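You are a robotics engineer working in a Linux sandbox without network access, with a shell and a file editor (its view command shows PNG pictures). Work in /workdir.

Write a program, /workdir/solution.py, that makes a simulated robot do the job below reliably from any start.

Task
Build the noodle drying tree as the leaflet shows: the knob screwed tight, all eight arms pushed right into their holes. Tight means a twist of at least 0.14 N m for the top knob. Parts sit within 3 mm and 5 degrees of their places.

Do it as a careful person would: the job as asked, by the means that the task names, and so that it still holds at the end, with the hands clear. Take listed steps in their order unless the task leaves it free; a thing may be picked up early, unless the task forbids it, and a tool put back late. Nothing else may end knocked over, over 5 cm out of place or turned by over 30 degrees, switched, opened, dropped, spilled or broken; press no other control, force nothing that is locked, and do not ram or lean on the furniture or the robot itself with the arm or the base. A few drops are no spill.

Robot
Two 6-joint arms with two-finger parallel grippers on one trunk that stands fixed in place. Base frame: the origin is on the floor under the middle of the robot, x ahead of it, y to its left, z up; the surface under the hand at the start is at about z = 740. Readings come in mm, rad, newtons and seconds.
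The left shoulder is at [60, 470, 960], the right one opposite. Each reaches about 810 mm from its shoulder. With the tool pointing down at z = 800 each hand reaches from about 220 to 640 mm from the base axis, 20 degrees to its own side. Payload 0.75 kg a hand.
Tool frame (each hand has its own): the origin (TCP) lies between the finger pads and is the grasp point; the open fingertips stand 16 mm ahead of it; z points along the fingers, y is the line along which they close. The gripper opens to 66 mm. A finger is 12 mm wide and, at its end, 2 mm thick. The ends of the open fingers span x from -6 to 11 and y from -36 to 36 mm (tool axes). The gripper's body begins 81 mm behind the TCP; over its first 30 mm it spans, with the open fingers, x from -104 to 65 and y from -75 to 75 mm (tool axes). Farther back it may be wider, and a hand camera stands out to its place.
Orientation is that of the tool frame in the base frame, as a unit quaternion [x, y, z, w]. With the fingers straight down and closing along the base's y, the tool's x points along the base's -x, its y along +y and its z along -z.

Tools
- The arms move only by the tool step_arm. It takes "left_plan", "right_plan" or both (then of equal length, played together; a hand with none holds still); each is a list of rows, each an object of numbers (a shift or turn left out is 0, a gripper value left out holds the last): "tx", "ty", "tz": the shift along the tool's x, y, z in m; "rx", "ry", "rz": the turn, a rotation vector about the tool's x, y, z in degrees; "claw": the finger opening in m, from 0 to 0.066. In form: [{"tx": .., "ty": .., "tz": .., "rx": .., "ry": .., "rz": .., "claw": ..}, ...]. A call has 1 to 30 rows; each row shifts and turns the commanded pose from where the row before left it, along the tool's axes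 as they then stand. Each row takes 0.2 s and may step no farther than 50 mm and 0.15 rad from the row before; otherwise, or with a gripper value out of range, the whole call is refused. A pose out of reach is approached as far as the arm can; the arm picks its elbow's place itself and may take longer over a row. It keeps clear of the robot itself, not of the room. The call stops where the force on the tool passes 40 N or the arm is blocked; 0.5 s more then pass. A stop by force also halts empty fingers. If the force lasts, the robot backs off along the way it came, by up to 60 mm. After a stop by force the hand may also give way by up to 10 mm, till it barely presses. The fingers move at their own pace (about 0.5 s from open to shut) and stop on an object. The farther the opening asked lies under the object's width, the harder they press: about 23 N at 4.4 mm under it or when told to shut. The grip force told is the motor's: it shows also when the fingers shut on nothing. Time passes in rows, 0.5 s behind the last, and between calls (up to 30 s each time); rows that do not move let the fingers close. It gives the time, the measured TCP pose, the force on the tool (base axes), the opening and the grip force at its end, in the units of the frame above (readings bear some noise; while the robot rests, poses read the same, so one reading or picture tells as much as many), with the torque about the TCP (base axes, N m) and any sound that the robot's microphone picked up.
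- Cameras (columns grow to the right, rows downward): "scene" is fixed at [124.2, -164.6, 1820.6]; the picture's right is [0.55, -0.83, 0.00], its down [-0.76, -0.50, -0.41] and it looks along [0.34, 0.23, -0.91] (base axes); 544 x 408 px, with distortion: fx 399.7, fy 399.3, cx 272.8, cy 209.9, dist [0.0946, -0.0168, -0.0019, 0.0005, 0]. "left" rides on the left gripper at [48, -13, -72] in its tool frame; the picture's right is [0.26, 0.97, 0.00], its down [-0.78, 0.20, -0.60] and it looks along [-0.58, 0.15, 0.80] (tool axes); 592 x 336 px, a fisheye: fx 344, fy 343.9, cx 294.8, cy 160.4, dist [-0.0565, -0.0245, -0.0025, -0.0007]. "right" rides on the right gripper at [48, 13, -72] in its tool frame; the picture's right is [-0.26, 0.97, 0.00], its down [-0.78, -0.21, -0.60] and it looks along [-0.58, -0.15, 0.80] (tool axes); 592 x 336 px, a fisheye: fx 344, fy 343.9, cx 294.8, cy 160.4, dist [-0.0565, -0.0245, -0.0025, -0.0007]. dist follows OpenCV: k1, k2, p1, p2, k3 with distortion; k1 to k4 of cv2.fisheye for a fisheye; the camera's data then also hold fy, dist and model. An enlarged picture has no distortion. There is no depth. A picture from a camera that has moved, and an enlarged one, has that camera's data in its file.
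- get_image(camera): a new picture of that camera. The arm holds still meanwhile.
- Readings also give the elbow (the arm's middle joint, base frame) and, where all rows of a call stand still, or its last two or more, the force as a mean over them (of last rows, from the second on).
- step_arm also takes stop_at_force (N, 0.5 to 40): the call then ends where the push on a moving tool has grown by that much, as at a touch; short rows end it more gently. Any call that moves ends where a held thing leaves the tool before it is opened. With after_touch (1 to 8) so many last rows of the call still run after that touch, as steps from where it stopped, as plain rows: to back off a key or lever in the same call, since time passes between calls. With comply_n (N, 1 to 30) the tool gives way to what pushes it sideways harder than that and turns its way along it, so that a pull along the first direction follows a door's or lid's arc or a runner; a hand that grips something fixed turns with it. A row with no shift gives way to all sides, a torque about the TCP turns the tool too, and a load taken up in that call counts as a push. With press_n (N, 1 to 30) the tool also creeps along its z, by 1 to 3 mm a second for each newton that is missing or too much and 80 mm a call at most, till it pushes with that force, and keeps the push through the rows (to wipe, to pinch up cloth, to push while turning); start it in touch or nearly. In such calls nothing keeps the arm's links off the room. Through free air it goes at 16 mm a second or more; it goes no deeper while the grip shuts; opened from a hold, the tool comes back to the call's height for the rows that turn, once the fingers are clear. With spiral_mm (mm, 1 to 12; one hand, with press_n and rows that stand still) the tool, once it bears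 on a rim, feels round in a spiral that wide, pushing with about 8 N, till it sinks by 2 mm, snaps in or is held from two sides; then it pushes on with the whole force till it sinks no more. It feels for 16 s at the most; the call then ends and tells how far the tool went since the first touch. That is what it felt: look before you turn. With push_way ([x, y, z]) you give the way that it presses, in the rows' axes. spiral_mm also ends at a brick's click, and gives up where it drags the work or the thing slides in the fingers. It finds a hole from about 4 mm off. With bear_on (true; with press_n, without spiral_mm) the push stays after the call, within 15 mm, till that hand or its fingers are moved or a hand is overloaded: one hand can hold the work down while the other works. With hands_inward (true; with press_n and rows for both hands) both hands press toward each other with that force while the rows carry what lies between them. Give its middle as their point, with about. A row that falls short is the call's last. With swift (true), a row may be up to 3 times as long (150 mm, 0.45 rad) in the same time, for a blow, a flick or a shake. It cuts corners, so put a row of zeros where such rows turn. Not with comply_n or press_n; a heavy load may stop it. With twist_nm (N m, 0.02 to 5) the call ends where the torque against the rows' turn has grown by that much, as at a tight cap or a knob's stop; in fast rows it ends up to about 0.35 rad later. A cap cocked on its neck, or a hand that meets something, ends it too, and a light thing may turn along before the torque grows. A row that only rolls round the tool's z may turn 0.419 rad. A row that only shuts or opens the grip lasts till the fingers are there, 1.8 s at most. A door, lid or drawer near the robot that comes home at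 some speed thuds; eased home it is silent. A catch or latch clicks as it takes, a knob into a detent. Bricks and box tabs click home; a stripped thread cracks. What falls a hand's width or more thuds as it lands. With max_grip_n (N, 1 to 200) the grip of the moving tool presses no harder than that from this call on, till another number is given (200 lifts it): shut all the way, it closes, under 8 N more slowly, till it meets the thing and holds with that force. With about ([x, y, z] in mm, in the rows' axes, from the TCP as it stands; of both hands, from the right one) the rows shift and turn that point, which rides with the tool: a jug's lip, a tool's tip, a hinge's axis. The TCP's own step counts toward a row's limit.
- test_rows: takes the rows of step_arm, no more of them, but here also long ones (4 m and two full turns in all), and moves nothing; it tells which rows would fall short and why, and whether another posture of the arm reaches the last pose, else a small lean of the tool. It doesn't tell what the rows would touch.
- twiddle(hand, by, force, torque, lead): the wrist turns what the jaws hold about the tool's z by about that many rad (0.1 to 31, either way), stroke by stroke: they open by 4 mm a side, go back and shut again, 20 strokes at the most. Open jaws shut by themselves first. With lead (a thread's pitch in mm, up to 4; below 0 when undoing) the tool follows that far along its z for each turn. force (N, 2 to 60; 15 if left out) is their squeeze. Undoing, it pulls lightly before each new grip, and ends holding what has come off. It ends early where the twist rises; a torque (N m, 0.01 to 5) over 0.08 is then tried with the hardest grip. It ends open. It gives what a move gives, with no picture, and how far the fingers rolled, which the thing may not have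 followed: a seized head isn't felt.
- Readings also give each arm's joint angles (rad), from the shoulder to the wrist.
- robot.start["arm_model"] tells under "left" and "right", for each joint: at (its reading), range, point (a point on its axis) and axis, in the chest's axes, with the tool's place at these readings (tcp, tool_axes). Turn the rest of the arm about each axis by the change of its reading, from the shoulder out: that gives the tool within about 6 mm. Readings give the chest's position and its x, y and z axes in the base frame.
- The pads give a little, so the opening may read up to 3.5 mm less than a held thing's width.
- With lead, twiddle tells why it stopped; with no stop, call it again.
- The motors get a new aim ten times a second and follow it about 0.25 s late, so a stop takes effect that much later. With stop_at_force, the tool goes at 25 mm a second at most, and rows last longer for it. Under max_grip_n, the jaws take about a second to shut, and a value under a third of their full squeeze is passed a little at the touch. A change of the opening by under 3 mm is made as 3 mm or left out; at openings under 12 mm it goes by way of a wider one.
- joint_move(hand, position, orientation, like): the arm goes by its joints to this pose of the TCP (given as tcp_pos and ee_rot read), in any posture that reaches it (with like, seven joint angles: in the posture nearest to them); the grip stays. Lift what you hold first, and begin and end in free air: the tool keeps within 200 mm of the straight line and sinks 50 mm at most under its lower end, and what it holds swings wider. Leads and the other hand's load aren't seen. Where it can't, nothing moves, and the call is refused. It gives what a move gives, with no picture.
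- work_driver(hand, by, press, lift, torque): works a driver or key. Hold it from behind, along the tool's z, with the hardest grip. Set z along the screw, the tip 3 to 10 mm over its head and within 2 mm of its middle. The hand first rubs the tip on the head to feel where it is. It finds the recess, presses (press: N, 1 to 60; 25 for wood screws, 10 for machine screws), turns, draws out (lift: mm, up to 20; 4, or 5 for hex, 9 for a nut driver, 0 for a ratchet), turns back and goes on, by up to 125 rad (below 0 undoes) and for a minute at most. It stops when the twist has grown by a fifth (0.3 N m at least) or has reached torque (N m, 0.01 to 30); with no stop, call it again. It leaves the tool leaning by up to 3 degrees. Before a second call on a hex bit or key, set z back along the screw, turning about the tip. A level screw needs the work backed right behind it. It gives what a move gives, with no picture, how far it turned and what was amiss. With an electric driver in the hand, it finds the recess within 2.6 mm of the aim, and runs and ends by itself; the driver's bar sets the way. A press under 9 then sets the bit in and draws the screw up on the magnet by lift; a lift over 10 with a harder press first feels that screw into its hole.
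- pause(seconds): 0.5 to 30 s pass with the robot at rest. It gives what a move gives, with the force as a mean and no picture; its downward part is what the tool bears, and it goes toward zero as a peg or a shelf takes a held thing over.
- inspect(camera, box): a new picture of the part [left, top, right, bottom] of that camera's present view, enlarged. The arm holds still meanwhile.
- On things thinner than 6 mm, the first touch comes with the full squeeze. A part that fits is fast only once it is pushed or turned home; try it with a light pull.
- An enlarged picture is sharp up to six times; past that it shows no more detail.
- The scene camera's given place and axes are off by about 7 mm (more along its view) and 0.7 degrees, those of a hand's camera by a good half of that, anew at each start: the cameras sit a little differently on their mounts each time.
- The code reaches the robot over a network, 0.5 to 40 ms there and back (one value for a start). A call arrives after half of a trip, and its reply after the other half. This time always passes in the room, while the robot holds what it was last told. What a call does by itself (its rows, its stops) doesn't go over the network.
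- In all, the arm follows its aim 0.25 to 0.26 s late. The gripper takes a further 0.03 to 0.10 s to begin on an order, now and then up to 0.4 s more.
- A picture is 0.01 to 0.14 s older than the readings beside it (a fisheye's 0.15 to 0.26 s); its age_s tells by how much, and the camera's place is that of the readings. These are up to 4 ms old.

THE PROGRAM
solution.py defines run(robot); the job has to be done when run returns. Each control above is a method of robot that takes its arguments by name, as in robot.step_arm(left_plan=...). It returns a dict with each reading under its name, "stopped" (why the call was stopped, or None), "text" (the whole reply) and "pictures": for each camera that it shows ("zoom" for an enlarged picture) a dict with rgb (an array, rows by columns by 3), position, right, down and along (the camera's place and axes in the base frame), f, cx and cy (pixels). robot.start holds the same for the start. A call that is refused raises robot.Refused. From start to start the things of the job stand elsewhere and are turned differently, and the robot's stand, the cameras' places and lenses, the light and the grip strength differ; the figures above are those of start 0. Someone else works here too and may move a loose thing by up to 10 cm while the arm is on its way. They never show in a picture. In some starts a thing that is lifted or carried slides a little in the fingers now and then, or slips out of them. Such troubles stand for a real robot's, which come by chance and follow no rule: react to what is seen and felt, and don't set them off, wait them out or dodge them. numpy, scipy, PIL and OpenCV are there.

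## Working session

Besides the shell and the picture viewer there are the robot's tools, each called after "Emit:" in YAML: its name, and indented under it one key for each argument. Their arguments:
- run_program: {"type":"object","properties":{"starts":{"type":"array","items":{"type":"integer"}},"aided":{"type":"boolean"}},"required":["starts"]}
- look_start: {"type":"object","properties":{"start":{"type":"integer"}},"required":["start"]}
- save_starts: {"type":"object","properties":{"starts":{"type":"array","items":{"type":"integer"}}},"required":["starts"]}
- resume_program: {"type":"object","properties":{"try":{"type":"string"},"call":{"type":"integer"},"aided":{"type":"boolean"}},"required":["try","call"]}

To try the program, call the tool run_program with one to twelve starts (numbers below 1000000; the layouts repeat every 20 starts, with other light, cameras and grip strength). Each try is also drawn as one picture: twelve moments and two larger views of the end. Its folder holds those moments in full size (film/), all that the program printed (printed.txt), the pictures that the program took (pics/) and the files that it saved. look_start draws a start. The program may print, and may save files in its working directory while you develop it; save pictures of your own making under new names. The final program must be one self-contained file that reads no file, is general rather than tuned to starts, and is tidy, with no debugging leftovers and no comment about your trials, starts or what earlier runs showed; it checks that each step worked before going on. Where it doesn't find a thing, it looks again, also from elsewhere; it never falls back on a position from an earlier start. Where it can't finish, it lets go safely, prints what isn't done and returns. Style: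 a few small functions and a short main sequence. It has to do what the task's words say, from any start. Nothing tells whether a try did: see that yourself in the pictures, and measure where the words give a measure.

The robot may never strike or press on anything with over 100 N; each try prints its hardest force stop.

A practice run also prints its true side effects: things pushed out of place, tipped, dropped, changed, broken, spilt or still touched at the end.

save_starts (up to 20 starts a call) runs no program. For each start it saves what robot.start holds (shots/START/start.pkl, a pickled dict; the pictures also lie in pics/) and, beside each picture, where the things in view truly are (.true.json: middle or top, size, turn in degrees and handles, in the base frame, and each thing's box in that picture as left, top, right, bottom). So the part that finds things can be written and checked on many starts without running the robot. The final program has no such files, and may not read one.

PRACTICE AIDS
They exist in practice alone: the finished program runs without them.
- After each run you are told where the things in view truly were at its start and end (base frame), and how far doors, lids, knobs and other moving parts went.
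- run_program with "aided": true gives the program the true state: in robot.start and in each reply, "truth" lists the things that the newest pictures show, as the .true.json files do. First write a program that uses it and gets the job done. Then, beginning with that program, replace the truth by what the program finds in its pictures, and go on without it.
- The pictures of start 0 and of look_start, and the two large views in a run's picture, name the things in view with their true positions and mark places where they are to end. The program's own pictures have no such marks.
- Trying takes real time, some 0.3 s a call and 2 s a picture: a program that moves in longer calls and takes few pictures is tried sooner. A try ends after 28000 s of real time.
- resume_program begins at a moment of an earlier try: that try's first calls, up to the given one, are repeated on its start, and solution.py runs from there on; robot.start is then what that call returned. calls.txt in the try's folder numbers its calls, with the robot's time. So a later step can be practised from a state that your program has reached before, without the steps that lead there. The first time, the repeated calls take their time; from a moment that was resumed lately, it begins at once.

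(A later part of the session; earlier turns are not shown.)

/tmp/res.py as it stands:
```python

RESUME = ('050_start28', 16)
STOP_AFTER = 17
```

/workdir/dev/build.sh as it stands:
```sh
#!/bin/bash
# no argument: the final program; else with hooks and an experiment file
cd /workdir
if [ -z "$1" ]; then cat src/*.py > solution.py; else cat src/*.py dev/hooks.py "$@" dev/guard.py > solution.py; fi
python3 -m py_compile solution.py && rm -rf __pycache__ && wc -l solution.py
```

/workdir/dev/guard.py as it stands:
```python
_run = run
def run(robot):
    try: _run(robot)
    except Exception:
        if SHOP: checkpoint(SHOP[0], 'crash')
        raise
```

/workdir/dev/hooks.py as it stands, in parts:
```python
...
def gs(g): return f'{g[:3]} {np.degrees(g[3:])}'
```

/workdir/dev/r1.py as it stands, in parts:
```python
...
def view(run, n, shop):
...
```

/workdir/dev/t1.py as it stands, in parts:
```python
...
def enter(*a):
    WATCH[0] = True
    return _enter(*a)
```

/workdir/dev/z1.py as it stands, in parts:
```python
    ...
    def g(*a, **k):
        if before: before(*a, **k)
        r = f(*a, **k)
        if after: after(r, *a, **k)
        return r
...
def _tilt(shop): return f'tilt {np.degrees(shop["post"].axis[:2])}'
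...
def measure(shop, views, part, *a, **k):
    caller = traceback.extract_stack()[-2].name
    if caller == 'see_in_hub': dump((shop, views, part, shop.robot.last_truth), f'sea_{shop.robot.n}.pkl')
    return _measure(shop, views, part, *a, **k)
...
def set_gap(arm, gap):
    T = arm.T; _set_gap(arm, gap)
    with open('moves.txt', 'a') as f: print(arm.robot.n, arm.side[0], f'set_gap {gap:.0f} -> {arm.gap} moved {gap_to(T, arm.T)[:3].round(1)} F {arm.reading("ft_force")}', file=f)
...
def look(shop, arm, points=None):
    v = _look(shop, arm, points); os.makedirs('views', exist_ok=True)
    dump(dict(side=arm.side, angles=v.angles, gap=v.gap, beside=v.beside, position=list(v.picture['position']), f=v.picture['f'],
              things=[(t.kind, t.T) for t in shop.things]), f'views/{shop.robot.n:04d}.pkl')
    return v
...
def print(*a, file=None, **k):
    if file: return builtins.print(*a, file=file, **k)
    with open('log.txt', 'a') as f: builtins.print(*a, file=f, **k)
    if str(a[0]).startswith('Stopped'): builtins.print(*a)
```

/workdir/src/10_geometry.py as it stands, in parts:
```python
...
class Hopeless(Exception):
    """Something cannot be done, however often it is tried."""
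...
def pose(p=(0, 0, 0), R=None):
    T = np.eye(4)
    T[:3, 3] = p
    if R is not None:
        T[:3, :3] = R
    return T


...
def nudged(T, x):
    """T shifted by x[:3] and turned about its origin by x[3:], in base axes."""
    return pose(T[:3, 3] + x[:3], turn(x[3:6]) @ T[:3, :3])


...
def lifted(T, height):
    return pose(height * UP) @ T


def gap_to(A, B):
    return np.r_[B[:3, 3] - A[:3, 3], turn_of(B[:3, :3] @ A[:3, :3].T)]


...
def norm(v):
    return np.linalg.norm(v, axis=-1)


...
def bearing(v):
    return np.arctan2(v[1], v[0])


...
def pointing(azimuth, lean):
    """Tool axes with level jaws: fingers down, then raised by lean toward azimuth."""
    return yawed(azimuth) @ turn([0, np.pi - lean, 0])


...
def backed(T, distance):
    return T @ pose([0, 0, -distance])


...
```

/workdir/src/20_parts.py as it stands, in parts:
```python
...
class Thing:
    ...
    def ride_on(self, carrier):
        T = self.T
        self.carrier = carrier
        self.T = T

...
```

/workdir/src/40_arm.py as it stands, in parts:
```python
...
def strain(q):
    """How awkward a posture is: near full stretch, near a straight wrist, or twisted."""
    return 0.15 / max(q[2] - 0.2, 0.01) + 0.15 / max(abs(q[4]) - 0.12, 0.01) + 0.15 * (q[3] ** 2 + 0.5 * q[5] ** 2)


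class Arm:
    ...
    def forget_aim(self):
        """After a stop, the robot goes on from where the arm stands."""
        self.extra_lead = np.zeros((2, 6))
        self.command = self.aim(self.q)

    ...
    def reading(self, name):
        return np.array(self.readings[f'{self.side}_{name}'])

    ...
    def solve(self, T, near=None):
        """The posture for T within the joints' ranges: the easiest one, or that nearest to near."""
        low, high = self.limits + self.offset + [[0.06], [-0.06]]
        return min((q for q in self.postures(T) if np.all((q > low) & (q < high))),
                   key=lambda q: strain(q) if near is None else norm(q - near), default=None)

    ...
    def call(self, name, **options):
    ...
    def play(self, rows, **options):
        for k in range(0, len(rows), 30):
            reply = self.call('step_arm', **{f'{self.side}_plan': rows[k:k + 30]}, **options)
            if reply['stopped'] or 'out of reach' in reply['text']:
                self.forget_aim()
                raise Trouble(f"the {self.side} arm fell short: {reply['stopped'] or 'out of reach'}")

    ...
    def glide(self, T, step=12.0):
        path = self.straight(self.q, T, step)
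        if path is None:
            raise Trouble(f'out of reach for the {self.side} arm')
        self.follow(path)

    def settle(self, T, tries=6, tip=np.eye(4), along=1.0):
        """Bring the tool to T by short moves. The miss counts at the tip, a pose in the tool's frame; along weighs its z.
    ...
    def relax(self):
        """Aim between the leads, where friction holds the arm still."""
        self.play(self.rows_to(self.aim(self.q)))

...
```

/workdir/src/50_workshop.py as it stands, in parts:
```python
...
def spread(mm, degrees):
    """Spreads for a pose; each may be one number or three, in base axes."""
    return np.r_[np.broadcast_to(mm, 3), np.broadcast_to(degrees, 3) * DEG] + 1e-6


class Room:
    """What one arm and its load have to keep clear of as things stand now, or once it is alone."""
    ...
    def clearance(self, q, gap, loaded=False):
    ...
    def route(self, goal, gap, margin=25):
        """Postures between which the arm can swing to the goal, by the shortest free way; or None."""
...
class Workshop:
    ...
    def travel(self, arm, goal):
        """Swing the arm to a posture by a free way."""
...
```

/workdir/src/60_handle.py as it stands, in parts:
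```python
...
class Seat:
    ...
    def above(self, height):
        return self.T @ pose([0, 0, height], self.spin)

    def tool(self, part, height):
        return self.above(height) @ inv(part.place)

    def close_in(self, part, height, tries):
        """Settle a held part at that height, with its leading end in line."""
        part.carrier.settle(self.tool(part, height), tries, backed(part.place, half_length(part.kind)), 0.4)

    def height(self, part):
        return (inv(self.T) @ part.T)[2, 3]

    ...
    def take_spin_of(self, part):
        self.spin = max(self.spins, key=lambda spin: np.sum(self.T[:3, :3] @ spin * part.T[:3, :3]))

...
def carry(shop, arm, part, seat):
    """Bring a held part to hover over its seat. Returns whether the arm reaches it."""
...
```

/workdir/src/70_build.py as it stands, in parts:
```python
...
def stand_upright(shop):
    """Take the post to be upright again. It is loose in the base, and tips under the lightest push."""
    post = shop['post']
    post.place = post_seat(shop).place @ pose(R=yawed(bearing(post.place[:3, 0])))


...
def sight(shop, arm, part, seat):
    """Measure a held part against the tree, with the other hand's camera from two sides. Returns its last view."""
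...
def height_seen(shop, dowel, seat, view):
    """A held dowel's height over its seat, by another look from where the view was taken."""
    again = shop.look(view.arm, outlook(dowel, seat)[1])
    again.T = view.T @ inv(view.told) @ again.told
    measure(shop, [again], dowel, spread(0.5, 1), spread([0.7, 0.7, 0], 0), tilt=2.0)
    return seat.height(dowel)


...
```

View /workdir/runs/050_start22/film.png

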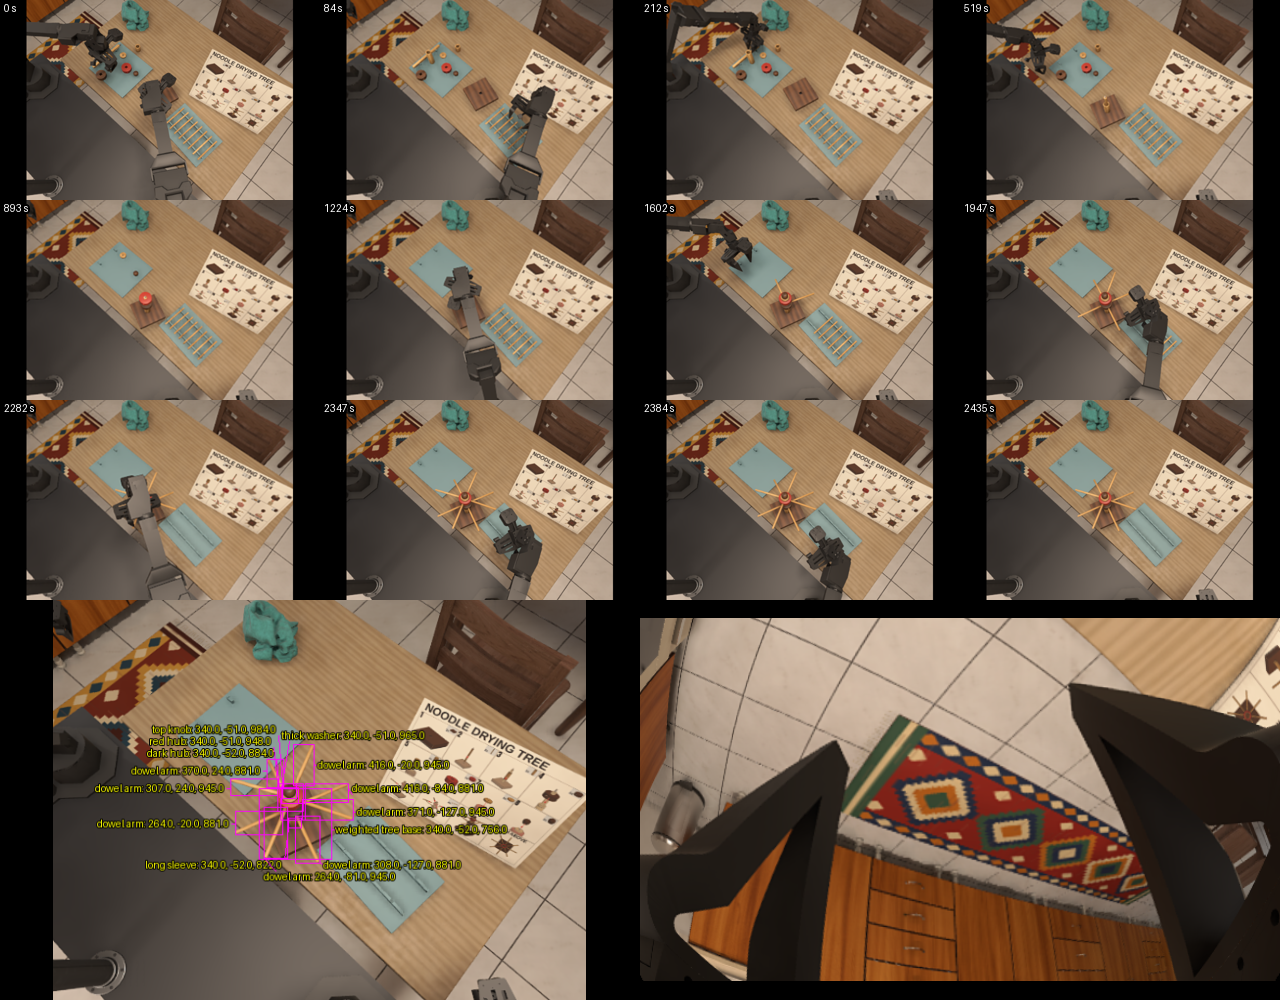

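```bash
cd /workdir; cat > dev/t2.py <<'EOF'

def frame_line(shop):
    T = shop.robot._r.get_image(camera='scene').get('truth', []); g = {t['name']: t for t in T}
    hub = g.get('red hub'); out = []
    if not hub: return 'no hub'
    for t in T:
        if t['name'] == 'dowel arm' and t['centre'][2] > 915:
            d = np.array(t['centre']) - hub['centre']
            out.append((round(bearing(d) / DEG), f"{round(bearing(d) / DEG):4d} h{norm(d[:2]) - 82:4.1f} z{t['centre'][2]:.0f} {t['foot_top_z'][0]:.0f}/{t['foot_top_z'][1]:.0f} t{t['tilt']}"))
    return ' | '.join(o for _, o in sorted(out)) + f" || hub {hub['centre']} {hub['foot_top_z'][0]:.0f}/{hub['foot_top_z'][1]:.0f} y{hub['yaw']:.0f} t{hub['tilt']}"
def burst(shop, n, dt, tag=''):
    for k in range(n):
        print(f'  {tag:8s}', frame_line(shop)); time.sleep(dt)
EOF
cat > /tmp/x.py <<'EOF'
_push_in = push_in
def push_in(shop, arm, dowel, seat, view):
    burst(shop, 2, 0.03, 'entered')
    _push_in(shop, arm, dowel, seat, view)
    burst(shop, 3, 0.03, 'pushed')
    for k in range(2):
        height_seen(shop, dowel, seat, view)
        stand_upright(shop)
        seat.close_in(dowel, 0.2, 2)
        burst(shop, 1, 0.03, 'neutral')
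    arm.play([{'claw': 0.0}, {}, {}], max_grip_n=2)
    print('grip', arm.reading('grip_force'), arm.gap)
    burst(shop, 2, 0.03, 'weak')
    foot = seat.above(0.2) @ dowel.pivot @ pose([0, 0, -61])
    D = nudged(foot, np.r_[0, 0, 0, DROOP * np.cross(UP, foot[:3, 2])]) @ inv(foot)
    T = D @ seat.tool(dowel, 0.2)
    arm.glide(nudged(arm.T, 0.6 * gap_to(arm.T, T)), 0.4)
    burst(shop, 1, 0.03, 'lower')
    arm.settle(T, 2)
    print('miss', gs(gap_to(T, arm.T)))
    burst(shop, 2, 0.03, 'lower')
    arm.play([{'claw': 0.014}])
    burst(shop, 6, 0.03, 'open')
    burst(shop, 4, 0.3, 'later')
    arm.play([{'claw': 0.036}], max_grip_n=200)
    arm.glide(backed(arm.T, 45), 8)
    burst(shop, 2, 0.05, 'away')
    dowel.ride_on(seat.anchor)
    raise Hopeless('enough')
clear_hands = lambda shop: None
EOF
dev/build.sh dev/z1.py /tmp/res.py dev/t2.py /tmp/x.py
```

```text
2159 solution.py
```

Emit:
resume_program:
  try: "050_start28"
  call: 1342
  aided: true

```text
start 28: the program ran to its end; ended at 2521 s after 91 calls; force stops 0; side effects: none; picture: runs/053_start28/film.png
truly, at the start (base frame, mm): weighted tree base middle [488.0, -94.0, 756.0], turned -2.0 degrees; square post middle [494.0, 324.0, 765.0], turned -82.0 degrees; long sleeve middle [589.0, 242.0, 798.0], turned 173.0 degrees; dark hub middle [386.0, 245.0, 760.0], turned 158.0 degrees; short sleeve middle [593.0, 85.0, 768.0], turned -144.0 degrees; red hub middle [413.0, 141.0, 760.0], turned 156.0 degrees; thick washer middle [507.0, 193.0, 752.0], turned 90.0 degrees; dowel arm middle [532.0, -231.0, 762.0], turned -6.0 degrees; dowel arm middle [528.0, -266.0, 762.0], turned -6.0 degrees; dowel arm middle [525.0, -301.0, 762.0], turned -6.0 degrees; dowel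 arm middle [521.0, -336.0, 762.0], turned -6.0 degrees; dowel arm middle [517.0, -371.0, 762.0], turned -6.0 degrees; dowel arm middle [514.0, -405.0, 762.0], turned -6.0 degrees; dowel arm middle [510.0, -440.0, 762.0], turned -6.0 degrees; dowel arm middle [506.0, -475.0, 762.0], turned -6.0 degrees; top knob middle [449.0, 58.0, 762.0], turned 105.0 degrees
truly, at the end (base frame, mm): weighted tree base middle [369.0, -76.0, 756.0], turned -1.0 degrees; long sleeve middle [369.0, -76.0, 822.0], turned -157.0 degrees; dark hub middle [369.0, -75.0, 884.0], turned 89.0 degrees; short sleeve middle [369.0, -76.0, 916.0], turned -107.0 degrees; red hub middle [369.0, -75.0, 948.0], turned 88.0 degrees; thick washer middle [369.0, -75.0, 964.0], turned 125.0 degrees; dowel arm middle [451.0, -80.0, 881.0], turned -4.0 degrees; dowel arm middle [372.0, 6.0, 881.0], turned 88.0 degrees; dowel arm middle [370.0, -157.0, 881.0], turned 91.0 degrees; dowel arm middle [287.0, -72.0, 881.0], turned -3.0 degrees; dowel arm middle [429.0, -19.0, 945.0], turned -136.0 degrees; dowel arm middle [428.0, -139.0, 944.0], turned -48.0 degrees; dowel arm middle [310.0, -12.0, 944.0], turned 133.0 degrees; dowel arm middle [310.0, -132.0, 945.0], turned 44.0 degrees; top knob middle [369.0, -75.0, 984.0], turned 32.0 degrees; dowel board middle [519.0, -354.0, 751.0], turned -96.0 degrees
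Stopped: enough. Not done: arm, last check of the arms.
```

```bash
cd /workdir; grep -v "fit " runs/053_start28/log.txt | cut -c1-200
```

```text
[1339 t2419 c1] locate dowel [ 514.78 -476.69  761.28] z[ 0.99 -0.11  0.  ] yaw 83.9  | TRUE dowel [506.0, -475.0, 762.0] y-6.0 t0 [758.0, 767.0]
[1339 t2419 c2] take dowel right lean 75 h 17 open 25 at [ 514.78 -476.69  761.28]
     gap 7.8 miss [-0.53  0.   -1.06] [-0.18 -0.65  0.03]
  entered  -137 h15.7 z949 944/954 t0 |  -48 h 1.5 z945 936/954 t17 |   43 h-0.6 z944 933/954 t108 |  133 h-0.6 z945 935/955 t35 || hub [370.0, -74.0, 948.0] 935/961 y88 t1
  entered  -137 h15.7 z949 944/954 t0 |  -48 h 1.5 z945 936/954 t17 |   43 h-0.6 z944 933/954 t108 |  133 h-0.6 z945 935/955 t35 || hub [370.0, -74.0, 948.0] 935/961 y88 t1
[1380 t2486 c4]   height 8.6 off [-1.89 -0.75] tilt [0.28 0.25] TRUE h 7.9 dz 2.0 hub [369.0, -75.0, 948.0] y88.0 dowel y43.0 t1
[1383 t2490 c5]   height 1.2 off [-1.73 -0.04] tilt [0.42 0.31] TRUE h 1.5 dz 2.0 hub [370.0, -75.0, 948.0] y88.0 dowel y43.0 t1
[1386 t2494 c5]   height -0.6 off [-0.83  0.16] tilt [0.7  0.64] TRUE h -0.6 dz 1.0 hub [371.0, -74.0, 948.0] y88.0 dowel y43.0 t1
  pushed   -137 h-0.6 z948 943/953 t1 |  -47 h 0.1 z944 935/954 t18 |   44 h 0.0 z945 935/954 t108 |  134 h 0.8 z945 935/954 t36 || hub [370.0, -76.0, 948.0] 936/960 y88 t0
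  pushed   -137 h-0.6 z948 943/953 t1 |  -47 h 0.1 z944 935/954 t18 |   44 h 0.0 z945 935/954 t108 |  134 h 0.8 z945 935/954 t36 || hub [370.0, -76.0, 948.0] 936/960 y88 t0
  pushed   -137 h-0.6 z948 943/953 t1 |  -47 h 0.1 z944 935/954 t18 |   44 h 0.0 z945 935/954 t108 |  134 h 0.8 z945 935/954 t36 || hub [370.0, -76.0, 948.0] 936/960 y88 t0
[1389 t2497 c5]   height -0.1 off [-0.05 -0.26] tilt [0.25 0.15] TRUE h -1.3 dz 0.0 hub [369.0, -76.0, 948.0] y88.0 dowel y43.0 t1
  neutral  -137 h 0.1 z949 944/954 t0 |  -47 h 2.9 z945 936/954 t17 |   44 h-0.7 z943 932/954 t108 |  134 h 0.8 z945 934/955 t35 || hub [369.0, -75.0, 948.0] 935/961 y88 t2
[1393 t2501 c6]   height 0.6 off [-0.78 -0.51] tilt [0.35 0.29] TRUE h 0.1 dz 1.0 hub [369.0, -75.0, 948.0] y88.0 dowel y43.0 t0
  neutral  -136 h 0.8 z949 944/953 t0 |  -47 h 2.2 z945 935/954 t18 |   44 h-0.7 z945 936/954 t108 |  134 h 0.8 z945 934/955 t36 || hub [369.0, -75.0, 948.0] 936/960 y88 t0
grip 4.4 8.6
  weak     -136 h 2.2 z948 944/953 t0 |  -47 h 2.2 z944 935/954 t18 |   43 h 0.1 z945 936/954 t108 |  133 h 1.5 z945 934/955 t36 || hub [369.0, -75.0, 948.0] 936/960 y88 t0
  weak     -136 h 2.2 z948 944/953 t0 |  -47 h 2.2 z944 935/954 t18 |   43 h 0.1 z945 936/954 t108 |  133 h 1.5 z945 934/955 t36 || hub [369.0, -75.0, 948.0] 936/960 y88 t0
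  lower    -136 h-0.7 z945 938/953 t3 |  -47 h 4.3 z944 933/954 t19 |   43 h 0.1 z946 937/954 t108 |  133 h 4.3 z944 934/955 t36 || hub [369.0, -76.0, 948.0] 936/960 y88 t0
miss [ 0.84 -1.43  0.18] [-1.02  0.84 -0.19]
  lower    -136 h 0.8 z944 936/953 t3 |  -47 h 3.6 z943 932/954 t20 |   44 h-0.7 z947 939/955 t107 |  134 h 3.6 z945 935/955 t37 || hub [369.0, -77.0, 948.0] 935/961 y88 t1
  lower    -136 h 0.8 z944 936/953 t3 |  -47 h 3.6 z943 932/954 t20 |   44 h-0.7 z947 939/955 t107 |  134 h 3.6 z945 935/955 t37 || hub [369.0, -77.0, 948.0] 935/961 y88 t1
  open     -136 h 0.0 z945 937/954 t11 |  -47 h 5.0 z944 933/954 t18 |   43 h 0.1 z945 936/954 t108 |  133 h 4.3 z944 932/955 t36 || hub [369.0, -75.0, 948.0] 936/960 y88 t0
  open     -136 h 0.0 z945 937/954 t11 |  -47 h 5.0 z944 933/954 t18 |   43 h 0.1 z945 936/954 t108 |  133 h 4.3 z944 932/955 t36 || hub [369.0, -75.0, 948.0] 936/960 y88 t0
  open     -136 h 0.0 z945 937/954 t11 |  -47 h 5.0 z944 933/954 t18 |   43 h 0.1 z945 936/954 t108 |  133 h 4.3 z944 932/955 t36 || hub [369.0, -75.0, 948.0] 936/960 y88 t0
  open     -136 h 0.0 z945 937/954 t11 |  -47 h 5.0 z944 933/954 t18 |   43 h 0.1 z945 936/954 t108 |  133 h 4.3 z944 932/955 t36 || hub [369.0, -75.0, 948.0] 936/960 y88 t0
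  open     -136 h 0.0 z945 937/954 t11 |  -47 h 5.0 z944 933/954 t18 |   43 h 0.1 z945 936/954 t108 |  133 h 4.3 z944 932/955 t36 || hub [369.0, -75.0, 948.0] 936/960 y88 t0
  open     -136 h 0.0 z945 937/954 t11 |  -47 h 5.0 z944 933/954 t18 |   43 h 0.1 z945 936/954 t108 |  133 h 4.3 z944 932/955 t36 || hub [369.0, -75.0, 948.0] 936/960 y88 t0
  later    -136 h 0.0 z945 937/954 t11 |  -47 h 5.0 z944 933/954 t18 |   43 h 0.1 z945 936/954 t108 |  133 h 4.3 z944 932/955 t36 || hub [369.0, -75.0, 948.0] 936/960 y88 t0
  later    -136 h 0.0 z945 937/954 t11 |  -47 h 5.0 z944 933/954 t18 |   43 h 0.1 z945 936/954 t108 |  133 h 4.3 z944 932/955 t36 || hub [369.0, -75.0, 948.0] 936/960 y88 t0
  later    -136 h 0.0 z945 937/954 t11 |  -47 h 5.0 z944 933/954 t18 |   43 h 0.1 z945 936/954 t108 |  133 h 4.3 z944 932/955 t36 || hub [369.0, -75.0, 948.0] 936/960 y88 t0
  later    -136 h 0.0 z945 937/954 t11 |  -47 h 5.0 z944 933/954 t18 |   43 h 0.1 z945 936/954 t108 |  133 h 4.3 z944 932/955 t36 || hub [369.0, -75.0, 948.0] 936/960 y88 t0
  away     -136 h 0.0 z945 937/954 t11 |  -47 h 5.0 z944 933/954 t18 |   43 h 0.1 z945 936/954 t108 |  133 h 4.3 z944 932/955 t36 || hub [369.0, -75.0, 948.0] 936/960 y88 t0
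  away     -136 h 0.0 z945 937/954 t11 |  -47 h 5.0 z944 933/954 t18 |   43 h 0.1 z945 936/954 t108 |  133 h 4.3 z944 932/955 t36 || hub [369.0, -75.0, 948.0] 936/960 y88 t0
Stopped: enough. Not done: arm, last check of the arms.
```

```bash
cd /workdir; cat > dev/t3.py <<'EOF'

def press_pose(shop, arm, point, gap, tip=(7, 0, 15.5)):
    room = Room(shop, arm)
    for lean in (0, 15, 30, 40, 50, 60):
        for aside in (0, 20, -20, 40, -40):
            R = pointing(bearing(point - arm.shoulder) + aside * DEG, lean * DEG)
            T = pose(point - R @ tip, R); q = arm.solve(lifted(T, 25))
            if q is not None and arm.solve(lifted(T, -8)) is not None and strain(q) < 1.5 and room.clearance(q, gap) > 3 and room.route(q, gap, 12):
                print('press lean', lean, aside); return T, q
    raise Hopeless('no press pose')
EOF
cat > /tmp/x.py <<'EOF'
_push_in = push_in
def push_in(shop, arm, dowel, seat, view):
    _push_in(shop, arm, dowel, seat, view)
    burst(shop, 1, 0.03, 'pushed')
    other = view.arm
    other.set_gap(0)
    T, q = press_pose(shop, other, shop['knob'].at + 14.5 * UP, 0)
    shop.travel(other, q); other.settle(lifted(T, 20), 2); other.glide(lifted(T, 4), 3); other.settle(lifted(T, 3), 2)
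    burst(shop, 1, 0.03, 'over')
    other.glide(lifted(T, -7), 1.0)
    print('press', gs(gap_to(T, other.T)), other.reading('ft_force'))
    burst(shop, 2, 0.03, 'pressed')
    S = arm.T
    for d in ([0, 0, 1.5], [0, 0, -1.5], [1.2, -1.2, 0], [0, 0, 1.5], [0, 0, 0]):
        arm.settle(pose(d) @ S, 1)
        burst(shop, 1, 0.03, 'wiggle')
    arm.relax()
    arm.play([{'claw': 0.036}])
    burst(shop, 4, 0.03, 'open')
    burst(shop, 2, 0.3, 'later')
    arm.glide(backed(arm.T, 45), 8)
    burst(shop, 1, 0.05, 'away')
    other.glide(lifted(other.T, 5), 0.5)
    burst(shop, 4, 0.03, 'lifted')
    other.glide(lifted(other.T, 20), 3)
    burst(shop, 2, 0.3, 'end')
    dowel.ride_on(seat.anchor)
    raise Hopeless('enough')
clear_hands = lambda shop: None
EOF
dev/build.sh dev/z1.py /tmp/res.py dev/t2.py dev/t3.py /tmp/x.py
```

```text
2168 solution.py
```

Emit:
resume_program:
  try: "050_start28"
  call: 1342
  aided: true

```text
start 28: the program ran to its end; ended at 2526 s after 89 calls; force stops 0; side effects: none; picture: runs/054_start28/film.png
truly, at the start (base frame, mm): weighted tree base middle [488.0, -94.0, 756.0], turned -2.0 degrees; square post middle [494.0, 324.0, 765.0], turned -82.0 degrees; long sleeve middle [589.0, 242.0, 798.0], turned 173.0 degrees; dark hub middle [386.0, 245.0, 760.0], turned 158.0 degrees; short sleeve middle [593.0, 85.0, 768.0], turned -144.0 degrees; red hub middle [413.0, 141.0, 760.0], turned 156.0 degrees; thick washer middle [507.0, 193.0, 752.0], turned 90.0 degrees; dowel arm middle [532.0, -231.0, 762.0], turned -6.0 degrees; dowel arm middle [528.0, -266.0, 762.0], turned -6.0 degrees; dowel arm middle [525.0, -301.0, 762.0], turned -6.0 degrees; dowel arm middle [521.0, -336.0, 762.0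], turned -6.0 degrees; dowel arm middle [517.0, -371.0, 762.0], turned -6.0 degrees; dowel arm middle [514.0, -405.0, 762.0], turned -6.0 degrees; dowel arm middle [510.0, -440.0, 762.0], turned -6.0 degrees; dowel arm middle [506.0, -475.0, 762.0], turned -6.0 degrees; top knob middle [449.0, 58.0, 762.0], turned 105.0 degrees
truly, at the end (base frame, mm): weighted tree base middle [369.0, -75.0, 756.0], turned -1.0 degrees; long sleeve middle [369.0, -76.0, 822.0], turned -157.0 degrees; dark hub middle [369.0, -75.0, 884.0], turned 88.0 degrees; short sleeve middle [369.0, -75.0, 916.0], turned -107.0 degrees; red hub middle [369.0, -75.0, 948.0], turned 87.0 degrees; thick washer middle [369.0, -75.0, 964.0], turned 123.0 degrees; dowel arm middle [451.0, -80.0, 881.0], turned -4.0 degrees; dowel arm middle [372.0, 6.0, 881.0], turned 88.0 degrees; dowel arm middle [369.0, -157.0, 881.0], turned 91.0 degrees; dowel arm middle [287.0, -71.0, 881.0], turned -3.0 degrees; dowel arm middle [430.0, -20.0, 945.0], turned -137.0 degrees; dowel arm middle [424.0, -180.0, 767.0], turned -102.0 degrees; dowel arm middle [303.0, -11.0, 938.0], turned 138.0 degrees; dowel arm middle [308.0, -131.0, 945.0], turned 42.0 degrees; top knob middle [369.0, -75.0, 984.0], turned 32.0 degrees; dowel board middle [519.0, -354.0, 751.0], turned -96.0 degrees
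Stopped: enough. Not done: arm, last check of the arms.
```

```bash
cd /workdir; grep -v "fit " runs/054_start28/log.txt | cut -c1-200
```

```text
[1339 t2419 c1] locate dowel [ 514.8  -476.71  761.29] z[ 0.99 -0.11  0.  ] yaw 83.9  | TRUE dowel [506.0, -475.0, 762.0] y-6.0 t0 [758.0, 767.0]
[1339 t2419 c1] take dowel right lean 75 h 17 open 25 at [ 514.8  -476.71  761.29]
     gap 7.8 miss [ 0.15  0.   -0.24] [ 0.06  0.38 -0.13]
[1377 t2482 c4]   height 10.0 off [-0.18 -0.85] tilt [0.21 0.29] TRUE h 10.0 dz 0.0 hub [369.0, -75.0, 948.0] y88.0 dowel y42.0 t1
[1380 t2485 c4]   height 1.9 off [0.32 1.09] tilt [0.16 0.33] TRUE h 1.5 dz 0.0 hub [369.0, -75.0, 948.0] y86.0 dowel y43.0 t1
[1383 t2489 c5]   height -0.3 off [0.28 1.12] tilt [0.5  0.72] TRUE h -1.3 dz 0.0 hub [370.0, -74.0, 948.0] y88.0 dowel y42.0 t1
  pushed   -138 h-1.3 z948 943/953 t1 |   43 h 0.1 z943 932/954 t109 |  136 h 9.9 z938 922/954 t34 || hub [370.0, -74.0, 948.0] 935/961 y88 t2
press lean 50 -40
  over     -137 h-0.6 z949 944/953 t1 |   44 h-0.7 z943 931/954 t109 |  137 h 8.6 z938 922/954 t34 || hub [371.0, -72.0, 948.0] 935/961 y88 t2
press [ 0.6  -1.63  2.95] [-1.7  -0.17  0.27] [  9.9 -11.9  14.4]
  pressed  -137 h-0.6 z948 944/953 t1 |   43 h 0.1 z943 932/954 t109 |  136 h 9.2 z939 923/955 t34 || hub [371.0, -72.0, 948.0] 935/961 y88 t2
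  pressed  -137 h-0.6 z948 944/953 t1 |   43 h 0.1 z943 932/954 t109 |  136 h 9.2 z939 923/955 t34 || hub [371.0, -72.0, 948.0] 935/961 y88 t2
  wiggle   -137 h-0.6 z948 944/953 t1 |   43 h-0.6 z943 933/954 t108 |  136 h 8.5 z939 923/955 t35 || hub [371.0, -73.0, 948.0] 935/961 y87 t1
  wiggle   -138 h 0.1 z948 943/953 t1 |   43 h-0.6 z943 933/954 t108 |  136 h 9.2 z939 924/955 t35 || hub [372.0, -72.0, 948.0] 935/961 y87 t1
  wiggle   -138 h-0.5 z949 944/954 t1 |   43 h 0.1 z942 931/954 t109 |  136 h 9.2 z938 922/955 t34 || hub [372.0, -73.0, 948.0] 935/962 y87 t2
  wiggle   -138 h-0.5 z949 945/954 t1 |   43 h 0.1 z942 931/954 t109 |  136 h 9.9 z938 922/955 t34 || hub [372.0, -73.0, 948.0] 935/962 y87 t2
  wiggle   -138 h-0.5 z949 944/954 t1 |   43 h-0.6 z943 933/954 t108 |  135 h 9.2 z939 923/955 t35 || hub [371.0, -73.0, 948.0] 935/961 y87 t1
  open     -137 h 0.8 z945 936/953 t3 |   43 h-0.6 z945 936/954 t108 |  136 h 9.2 z939 923/954 t24 || hub [369.0, -75.0, 948.0] 936/960 y87 t0
  open     -137 h 0.8 z945 936/953 t3 |   43 h-0.6 z945 936/954 t108 |  136 h 9.2 z939 923/954 t24 || hub [369.0, -75.0, 948.0] 936/960 y87 t0
  open     -137 h 0.8 z945 936/953 t3 |   43 h-0.6 z945 936/954 t108 |  136 h 9.2 z939 923/954 t24 || hub [369.0, -75.0, 948.0] 936/960 y87 t0
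  open     -137 h 0.8 z945 936/953 t3 |   43 h-0.6 z945 936/954 t108 |  136 h 9.2 z939 923/954 t24 || hub [369.0, -75.0, 948.0] 936/960 y87 t0
  later    -137 h 0.8 z945 936/953 t3 |   43 h-0.6 z945 936/954 t108 |  136 h 9.2 z939 923/954 t24 || hub [369.0, -75.0, 948.0] 936/960 y87 t0
  later    -137 h 0.8 z945 936/953 t3 |   42 h 0.1 z945 936/954 t108 |  136 h 9.9 z939 923/954 t24 || hub [369.0, -75.0, 948.0] 936/960 y87 t0
  away     -137 h 0.8 z945 936/953 t3 |   42 h 0.1 z945 936/954 t108 |  136 h 9.9 z939 923/954 t23 || hub [369.0, -75.0, 948.0] 936/960 y87 t0
  lifted   -137 h 0.8 z945 936/953 t3 |   42 h 0.1 z945 936/954 t108 |  136 h 9.9 z938 922/954 t23 || hub [369.0, -75.0, 948.0] 936/960 y87 t0
  lifted   -137 h 0.8 z945 936/953 t3 |   42 h 0.1 z945 936/954 t108 |  136 h 9.9 z938 922/954 t23 || hub [369.0, -75.0, 948.0] 936/960 y87 t0
  lifted   -137 h 0.8 z945 936/953 t3 |   42 h 0.1 z945 936/954 t108 |  136 h 9.9 z938 922/954 t23 || hub [369.0, -75.0, 948.0] 936/960 y87 t0
  lifted   -137 h 0.8 z945 936/953 t3 |   42 h 0.1 z945 936/954 t108 |  136 h 9.9 z938 922/954 t23 || hub [369.0, -75.0, 948.0] 936/960 y87 t0
  end      -137 h 0.8 z945 936/953 t3 |   42 h 0.1 z945 936/954 t108 |  136 h 9.9 z938 922/954 t23 || hub [369.0, -75.0, 948.0] 936/960 y87 t0
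  end      -137 h 0.8 z945 936/953 t3 |   42 h 0.1 z945 936/954 t108 |  136 h 9.9 z938 922/954 t23 || hub [369.0, -75.0, 948.0] 936/960 y87 t0
Stopped: enough. Not done: arm, last check of the arms.
```

```bash
cd /workdir; sed -i 's/tip=(7, 0, 15.5)/tip=(10.5, 0, 15.5)/; s/for lean in (0, 15, 30, 40, 50, 60)/for lean in (15, 30, 40, 50, 60)/' dev/t3.py; cat > /tmp/x.py <<'EOF'
def seat_part(shop, arm, part, seat):
    carry(shop, arm, part, seat)
    seat.take_spin_of(part)
    view = sight(shop, arm, part, seat)
    other = view.arm
    other.set_gap(0)
    T, q = press_pose(shop, other, shop['knob'].at + 14.5 * UP, 0)
    shop.travel(other, q); other.settle(lifted(T, 20), 2); other.glide(lifted(T, 4), 3); other.settle(lifted(T, 3), 2)
    burst(shop, 1, 0.03, 'over')
    other.glide(lifted(T, -7), 1.0)
    P = other.T
    print('press', gs(gap_to(T, other.T)), other.reading('ft_force'))
    burst(shop, 1, 0.03, 'pressed')
    measure(shop, [shop.look(arm)], part, spread(0, 0), spread(0, 0), tilt=1.0)
    print(_tilt(shop))
    def note(tag):
        print(f'  h {seat.height(part):.1f} off {(inv(seat.T) @ part.T)[:2, 3]} presser {gap_to(P, other.T)[:3]} F {other.reading("ft_force")}')
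        burst(shop, 1, 0.03, tag)
    enter(arm, part, seat); note('entered')
    arm.glide(seat.tool(part, 6), 1.5); note('half')
    arm.glide(seat.tool(part, -3), 1.5); note('pushed')
    S = arm.T
    for d in ([0, 0, 1.5], [0, 0, -1.5], [1.2, -1.2, 0], [0, 0, 1.5], [0, 0, 0]):
        arm.settle(pose(d) @ S, 1)
        note('wiggle')
    arm.relax()
    arm.play([{'claw': 0.036}])
    burst(shop, 4, 0.03, 'open')
    burst(shop, 2, 0.3, 'later')
    arm.glide(backed(arm.T, 45), 8)
    note('away')
    other.glide(lifted(other.T, 5), 0.5)
    burst(shop, 4, 0.03, 'lifted')
    other.glide(lifted(other.T, 20), 3)
    burst(shop, 2, 0.3, 'end')
    part.ride_on(seat.anchor)
    raise Hopeless('enough')
clear_hands = lambda shop: None
EOF
dev/build.sh dev/z1.py /tmp/res.py dev/t2.py dev/t3.py /tmp/x.py
```

```text
2177 solution.py
```

Emit:
resume_program:
  try: "050_start28"
  call: 1342
  aided: true

```text
start 28: the program ran to its end; ended at 2519 s after 84 calls; force stops 0; side effects: none; picture: runs/055_start28/film.png
truly, at the start (base frame, mm): weighted tree base middle [488.0, -94.0, 756.0], turned -2.0 degrees; square post middle [494.0, 324.0, 765.0], turned -82.0 degrees; long sleeve middle [589.0, 242.0, 798.0], turned 173.0 degrees; dark hub middle [386.0, 245.0, 760.0], turned 158.0 degrees; short sleeve middle [593.0, 85.0, 768.0], turned -144.0 degrees; red hub middle [413.0, 141.0, 760.0], turned 156.0 degrees; thick washer middle [507.0, 193.0, 752.0], turned 90.0 degrees; dowel arm middle [532.0, -231.0, 762.0], turned -6.0 degrees; dowel arm middle [528.0, -266.0, 762.0], turned -6.0 degrees; dowel arm middle [525.0, -301.0, 762.0], turned -6.0 degrees; dowel arm middle [521.0, -336.0, 762.0], turned -6.0 degrees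; dowel arm middle [517.0, -371.0, 762.0], turned -6.0 degrees; dowel arm middle [514.0, -405.0, 762.0], turned -6.0 degrees; dowel arm middle [510.0, -440.0, 762.0], turned -6.0 degrees; dowel arm middle [506.0, -475.0, 762.0], turned -6.0 degrees; top knob middle [449.0, 58.0, 762.0], turned 105.0 degrees
truly, at the end (base frame, mm): weighted tree base middle [369.0, -76.0, 756.0], turned -1.0 degrees; long sleeve middle [369.0, -76.0, 822.0], turned -157.0 degrees; dark hub middle [369.0, -75.0, 884.0], turned 89.0 degrees; short sleeve middle [369.0, -75.0, 916.0], turned -106.0 degrees; red hub middle [369.0, -75.0, 948.0], turned 87.0 degrees; thick washer middle [369.0, -75.0, 965.0], turned 123.0 degrees; dowel arm middle [451.0, -80.0, 881.0], turned -4.0 degrees; dowel arm middle [372.0, 7.0, 881.0], turned 88.0 degrees; dowel arm middle [369.0, -157.0, 881.0], turned 91.0 degrees; dowel arm middle [287.0, -71.0, 881.0], turned -3.0 degrees; dowel arm middle [429.0, -20.0, 945.0], turned -137.0 degrees; dowel arm middle [424.0, -137.0, 945.0], turned -48.0 degrees; dowel arm middle [313.0, -14.0, 945.0], turned 132.0 degrees; dowel arm middle [308.0, -130.0, 945.0], turned 42.0 degrees; top knob middle [369.0, -75.0, 984.0], turned 32.0 degrees; dowel board middle [519.0, -355.0, 751.0], turned -96.0 degrees
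Stopped: enough. Not done: arm, last check of the arms.
```

```bash
cd /workdir; cat runs/055_start28/log.txt | cut -c1-200
```

```text
       fit locate dowel 0.87 d [-0.43 -0.04  0.05] [-0.   -0.04  0.39]
[1339 t2419 c1] locate dowel [ 514.8  -476.74  761.29] z[ 0.99 -0.11  0.  ] yaw 83.9  | TRUE dowel [506.0, -475.0, 762.0] y-6.0 t0 [758.0, 767.0]
[1339 t2419 c2] take dowel right lean 75 h 17 open 25 at [ 514.8  -476.74  761.29]
       fit take dowel 0.75 d [ 2.41 -0.72  0.36] [-0.01 -0.11  0.06]
     gap 7.8 miss [-0.24  0.   -1.26] [-0.16  0.04 -0.09]
       fit sight base 0.77 d [0.34 0.7  0.67] [-0.   -0.   -0.06] | dowel 0.88 d [-1.89 -1.21 -0.6 ] [-1.42  1.54  0.1 ]
press lean 30 -20
  over     -138 h39.8 z948 941/954 t2 |  -48 h 0.1 z945 935/954 t18 |   43 h 0.1 z945 936/954 t108 |  133 h 0.8 z945 935/955 t36 || hub [369.0, -76.0, 948.0] 936/960 y87 t0
press [ 0.55 -0.26  0.85] [-0.26 -0.12  0.14] [ 12.6 -19.1   5.8]
  pressed  -138 h39.8 z948 941/954 t2 |  -48 h 0.1 z945 935/954 t18 |   43 h 0.1 z945 936/954 t108 |  133 h 0.8 z945 935/955 t36 || hub [369.0, -76.0, 948.0] 936/960 y87 t0
       fit seat_part base 0.75 d [-0.  0.  0.] [ 0. -0.  0.] | dowel 0.31 d [ 0. -0.  0.] [ 0. -0.  0.]
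tilt [0.48 0.47]
  h 14.8 off [-1.77 -0.26] presser [-0.2  0.4  0.5] F [  7.8 -11.5   3.6]
  entered  -138 h16.4 z950 946/955 t0 |  -48 h 0.1 z945 936/954 t16 |   44 h-0.7 z943 932/954 t108 |  133 h 0.1 z945 935/955 t34 || hub [372.0, -73.0, 948.0] 935/962 y88 t2
  h 5.7 off [ 0.2  -1.34] presser [-0.4  0.5  0.9] F [ 7.4 -9.4  2.5]
  half     -138 h 4.4 z949 943/954 t1 |  -49 h 1.0 z945 935/954 t18 |   42 h-0.5 z945 936/954 t108 |  132 h 0.1 z945 935/955 t36 || hub [369.0, -75.0, 948.0] 936/960 y86 t0
  h -4.0 off [-0.98 -1.11] presser [-0.38  0.61  1.23] F [ 6.  -8.5  1.1]
  pushed   -138 h 0.1 z949 945/954 t0 |  -48 h 0.9 z945 936/954 t16 |   42 h-0.5 z943 931/954 t108 |  131 h 0.2 z945 935/955 t34 || hub [373.0, -71.0, 948.0] 935/962 y86 t2
  h -3.7 off [-1.42 -2.19] presser [-0.39  0.61  1.43] F [ 5.3 -8.2  1.8]
  wiggle   -138 h-0.5 z950 945/955 t1 |  -49 h 0.2 z946 937/955 t16 |   42 h-1.3 z942 929/954 t108 |  132 h 0.1 z945 935/955 t33 || hub [372.0, -71.0, 949.0] 935/963 y87 t3
  h -4.5 off [-0.42 -2.45] presser [-0.29  0.61  1.63] F [ 5.2 -8.2  1.6]
  wiggle   -138 h 0.1 z949 944/954 t0 |  -49 h 1.6 z945 937/954 t16 |   42 h-0.5 z942 931/954 t108 |  132 h 0.1 z944 934/955 t34 || hub [372.0, -70.0, 948.0] 935/961 y87 t2
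  h -3.9 off [-0.17  0.48] presser [-0.29  0.71  1.83] F [ 3.8 -7.5  1.5]
  wiggle   -138 h-1.3 z949 944/954 t0 |  -48 h 0.9 z944 935/954 t17 |   42 h 0.1 z943 932/954 t108 |  131 h 0.2 z945 936/955 t35 || hub [373.0, -73.0, 948.0] 935/961 y87 t1
  h -3.4 off [-1.78 -3.46] presser [-0.37  0.72  2.05] F [ 5.5 -7.3  2.1]
  wiggle   -138 h-0.5 z950 945/956 t1 |  -48 h 0.9 z946 938/955 t15 |   43 h-0.6 z942 929/954 t108 |  132 h 0.1 z945 934/955 t33 || hub [371.0, -71.0, 949.0] 934/963 y87 t3
  h -3.9 off [-1.63 -0.91] presser [-0.17  0.82  2.15] F [ 3.6 -6.7  0.9]
  wiggle   -138 h-0.5 z950 945/956 t1 |  -48 h 0.9 z946 937/954 t15 |   43 h-0.6 z941 929/954 t108 |  133 h 0.8 z945 935/955 t33 || hub [373.0, -72.0, 948.0] 934/963 y87 t3
  open     -138 h 0.1 z945 937/953 t3 |  -48 h 0.9 z945 935/954 t18 |   43 h-0.6 z945 937/954 t107 |  133 h 0.8 z945 935/955 t34 || hub [369.0, -75.0, 948.0] 936/960 y87 t0
  open     -138 h 0.1 z945 937/953 t3 |  -48 h 0.9 z945 935/954 t18 |   43 h-0.6 z945 936/954 t107 |  133 h 0.8 z945 935/955 t34 || hub [369.0, -75.0, 948.0] 936/960 y87 t0
  open     -138 h 0.1 z945 937/953 t3 |  -48 h 0.9 z945 935/954 t18 |   43 h-0.6 z945 936/954 t107 |  133 h 0.8 z945 935/955 t34 || hub [369.0, -75.0, 948.0] 936/960 y87 t0
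  open     -138 h 0.1 z945 937/953 t3 |  -48 h 0.9 z945 935/954 t18 |   43 h-0.6 z945 936/954 t107 |  133 h 0.8 z945 935/955 t34 || hub [369.0, -75.0, 948.0] 936/960 y87 t0
  later    -138 h 0.1 z945 937/953 t3 |  -48 h 0.9 z945 935/954 t18 |   43 h-0.6 z945 936/954 t107 |  133 h 0.8 z945 935/955 t34 || hub [369.0, -75.0, 948.0] 936/960 y87 t0
  later    -138 h 0.1 z945 937/953 t3 |  -48 h 0.9 z945 935/954 t18 |   43 h-0.6 z945 936/954 t107 |  133 h 0.8 z945 935/955 t34 || hub [369.0, -75.0, 948.0] 936/960 y87 t0
  h 8.5 off [-42.68   0.48] presser [-0.3   0.72  2.84] F [ 3.8 -5.5  0.3]
  away     -138 h 0.1 z945 937/953 t3 |  -48 h 0.9 z945 935/954 t18 |   43 h-0.6 z945 936/954 t107 |  133 h 0.8 z945 935/955 t34 || hub [369.0, -75.0, 948.0] 936/960 y87 t0
  lifted   -138 h 0.1 z945 937/953 t3 |  -48 h 0.9 z945 935/954 t18 |   43 h-0.6 z945 936/954 t107 |  133 h 0.8 z945 935/955 t34 || hub [369.0, -75.0, 948.0] 936/960 y87 t0
  lifted   -138 h 0.1 z945 937/953 t3 |  -48 h 0.9 z945 935/954 t18 |   43 h-0.6 z945 936/954 t107 |  133 h 0.8 z945 935/955 t34 || hub [369.0, -75.0, 948.0] 936/960 y87 t0
  lifted   -138 h 0.1 z945 937/953 t3 |  -48 h 0.9 z945 935/954 t18 |   43 h-0.6 z945 936/954 t107 |  133 h 0.8 z945 935/955 t34 || hub [369.0, -75.0, 948.0] 936/960 y87 t0
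  lifted   -138 h 0.1 z945 937/953 t3 |  -48 h 0.9 z945 935/954 t18 |   43 h-0.6 z945 936/954 t107 |  133 h 0.8 z945 935/955 t34 || hub [369.0, -75.0, 948.0] 936/960 y87 t0
  end      -138 h 0.1 z945 937/953 t3 |  -48 h 0.9 z945 935/954 t18 |   43 h-0.6 z945 936/954 t107 |  133 h 0.8 z945 935/955 t34 || hub [369.0, -75.0, 948.0] 936/960 y87 t0
  end      -138 h 0.1 z945 937/953 t3 |  -48 h 0.9 z945 935/954 t18 |   43 h-0.6 z945 936/954 t107 |  133 h 0.8 z945 935/955 t34 || hub [369.0, -75.0, 948.0] 936/960 y87 t0
Stopped: enough. Not done: arm, last check of the arms.
```

```bash
cd /workdir; cat > /tmp/x.py <<'EOF'
def seat_part(shop, arm, part, seat):
    carry(shop, arm, part, seat)
    seat.take_spin_of(part)
    view = sight(shop, arm, part, seat)
    other = view.arm
    other.set_gap(0)
    T, q = press_pose(shop, other, shop['knob'].at + 14.5 * UP, 0)
    shop.travel(other, q); other.settle(lifted(T, 20), 2); other.glide(lifted(T, 4), 3); other.settle(lifted(T, 2), 2)
    burst(shop, 1, 0.03, 'over')
    r = other.call('step_arm', **{f'{other.side}_plan': [{}] * 8}, press_n=5, push_way=(-other.T[2, :3]).tolist(), bear_on=True)
    print(r['text'][:300].replace('\n', ' / '))
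    P = other.T
    print('press', gs(gap_to(T, other.T)), other.reading('ft_force'))
    burst(shop, 1, 0.03, 'pressed')
    def note(tag):
        print(f'  h {seat.height(part):.1f} off {(inv(seat.T) @ part.T)[:2, 3]} presser {gap_to(P, other.T)[:3]} F {other.reading("ft_force")}')
        burst(shop, 1, 0.03, tag)
    enter(arm, part, seat); note('entered')
    arm.glide(seat.tool(part, 6), 1.5); note('half')
    arm.glide(seat.tool(part, -1), 1.5); note('pushed')
    S = seat.tool(part, -0.5)
    def cycle(d):
        if arm.gap > 12: arm.settle(S, 2); arm.set_gap(0); note('grip')
        arm.settle(pose(d) @ S, 1); arm.settle(pose(-0.5 * np.array(d)) @ S, 1); note('wiggle')
        arm.relax()
        arm.play([{'claw': 0.025}])
        burst(shop, 2, 0.04, 'open')
        arm.call('pause', seconds=1.5); note('later')
    for d in ([0, 0, 1.], [0, 0, -1.], [0.8, -0.8, 0], [0, 0, 1.2]): cycle(d)
    other.forget_aim()
    other.glide(lifted(other.T, 5), 0.5)
    burst(shop, 2, 0.03, 'lifted')
    other.glide(lifted(other.T, 20), 3)
    note('off')
    for d in ([0, 0, 1.], [0, 0, -1.]): cycle(d)
    part.ride_on(seat.anchor)
    raise Hopeless('enough')
clear_hands = lambda shop: None
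EOF
dev/build.sh dev/z1.py /tmp/res.py dev/t2.py dev/t3.py /tmp/x.py
```

```text
2177 solution.py
```

Emit:
resume_program:
  try: "050_start28"
  call: 1342
  aided: true

```text
start 28: the program ran to its end; ended at 2561 s after 128 calls; force stops 0; side effects: hw tree knob is still touched; picture: runs/056_start28/film.png
truly, at the start (base frame, mm): weighted tree base middle [488.0, -94.0, 756.0], turned -2.0 degrees; square post middle [494.0, 324.0, 765.0], turned -82.0 degrees; long sleeve middle [589.0, 242.0, 798.0], turned 173.0 degrees; dark hub middle [386.0, 245.0, 760.0], turned 158.0 degrees; short sleeve middle [593.0, 85.0, 768.0], turned -144.0 degrees; red hub middle [413.0, 141.0, 760.0], turned 156.0 degrees; thick washer middle [507.0, 193.0, 752.0], turned 90.0 degrees; dowel arm middle [532.0, -231.0, 762.0], turned -6.0 degrees; dowel arm middle [528.0, -266.0, 762.0], turned -6.0 degrees; dowel arm middle [525.0, -301.0, 762.0], turned -6.0 degrees; dowel arm middle [521.0, -336.0, 762.0], turned -6.0 degrees; dowel arm middle [517.0, -371.0, 762.0], turned -6.0 degrees; dowel arm middle [514.0, -405.0, 762.0], turned -6.0 degrees; dowel arm middle [510.0, -440.0, 762.0], turned -6.0 degrees; dowel arm middle [506.0, -475.0, 762.0], turned -6.0 degrees; top knob middle [449.0, 58.0, 762.0], turned 105.0 degrees
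truly, at the end (base frame, mm): weighted tree base middle [369.0, -76.0, 756.0], turned -1.0 degrees; long sleeve middle [369.0, -76.0, 822.0], turned -157.0 degrees; dark hub middle [369.0, -76.0, 884.0], turned 88.0 degrees; short sleeve middle [368.0, -76.0, 916.0], turned -107.0 degrees; red hub middle [368.0, -76.0, 948.0], turned 88.0 degrees; thick washer middle [368.0, -77.0, 964.0], turned 124.0 degrees; dowel arm middle [451.0, -81.0, 881.0], turned -4.0 degrees; dowel arm middle [372.0, 6.0, 881.0], turned 88.0 degrees; dowel arm middle [369.0, -158.0, 881.0], turned 91.0 degrees; dowel arm middle [287.0, -72.0, 881.0], turned -3.0 degrees; dowel arm middle [429.0, -21.0, 945.0], turned -138.0 degrees; dowel arm middle [426.0, -138.0, 944.0], turned -47.0 degrees; dowel arm middle [310.0, -16.0, 944.0], turned 135.0 degrees; dowel arm middle [308.0, -132.0, 945.0], turned 42.0 degrees; top knob middle [368.0, -76.0, 984.0], turned 32.0 degrees; dowel board middle [519.0, -354.0, 751.0], turned -96.0 degrees
Stopped: enough. Not done: arm, last check of the arms.
```

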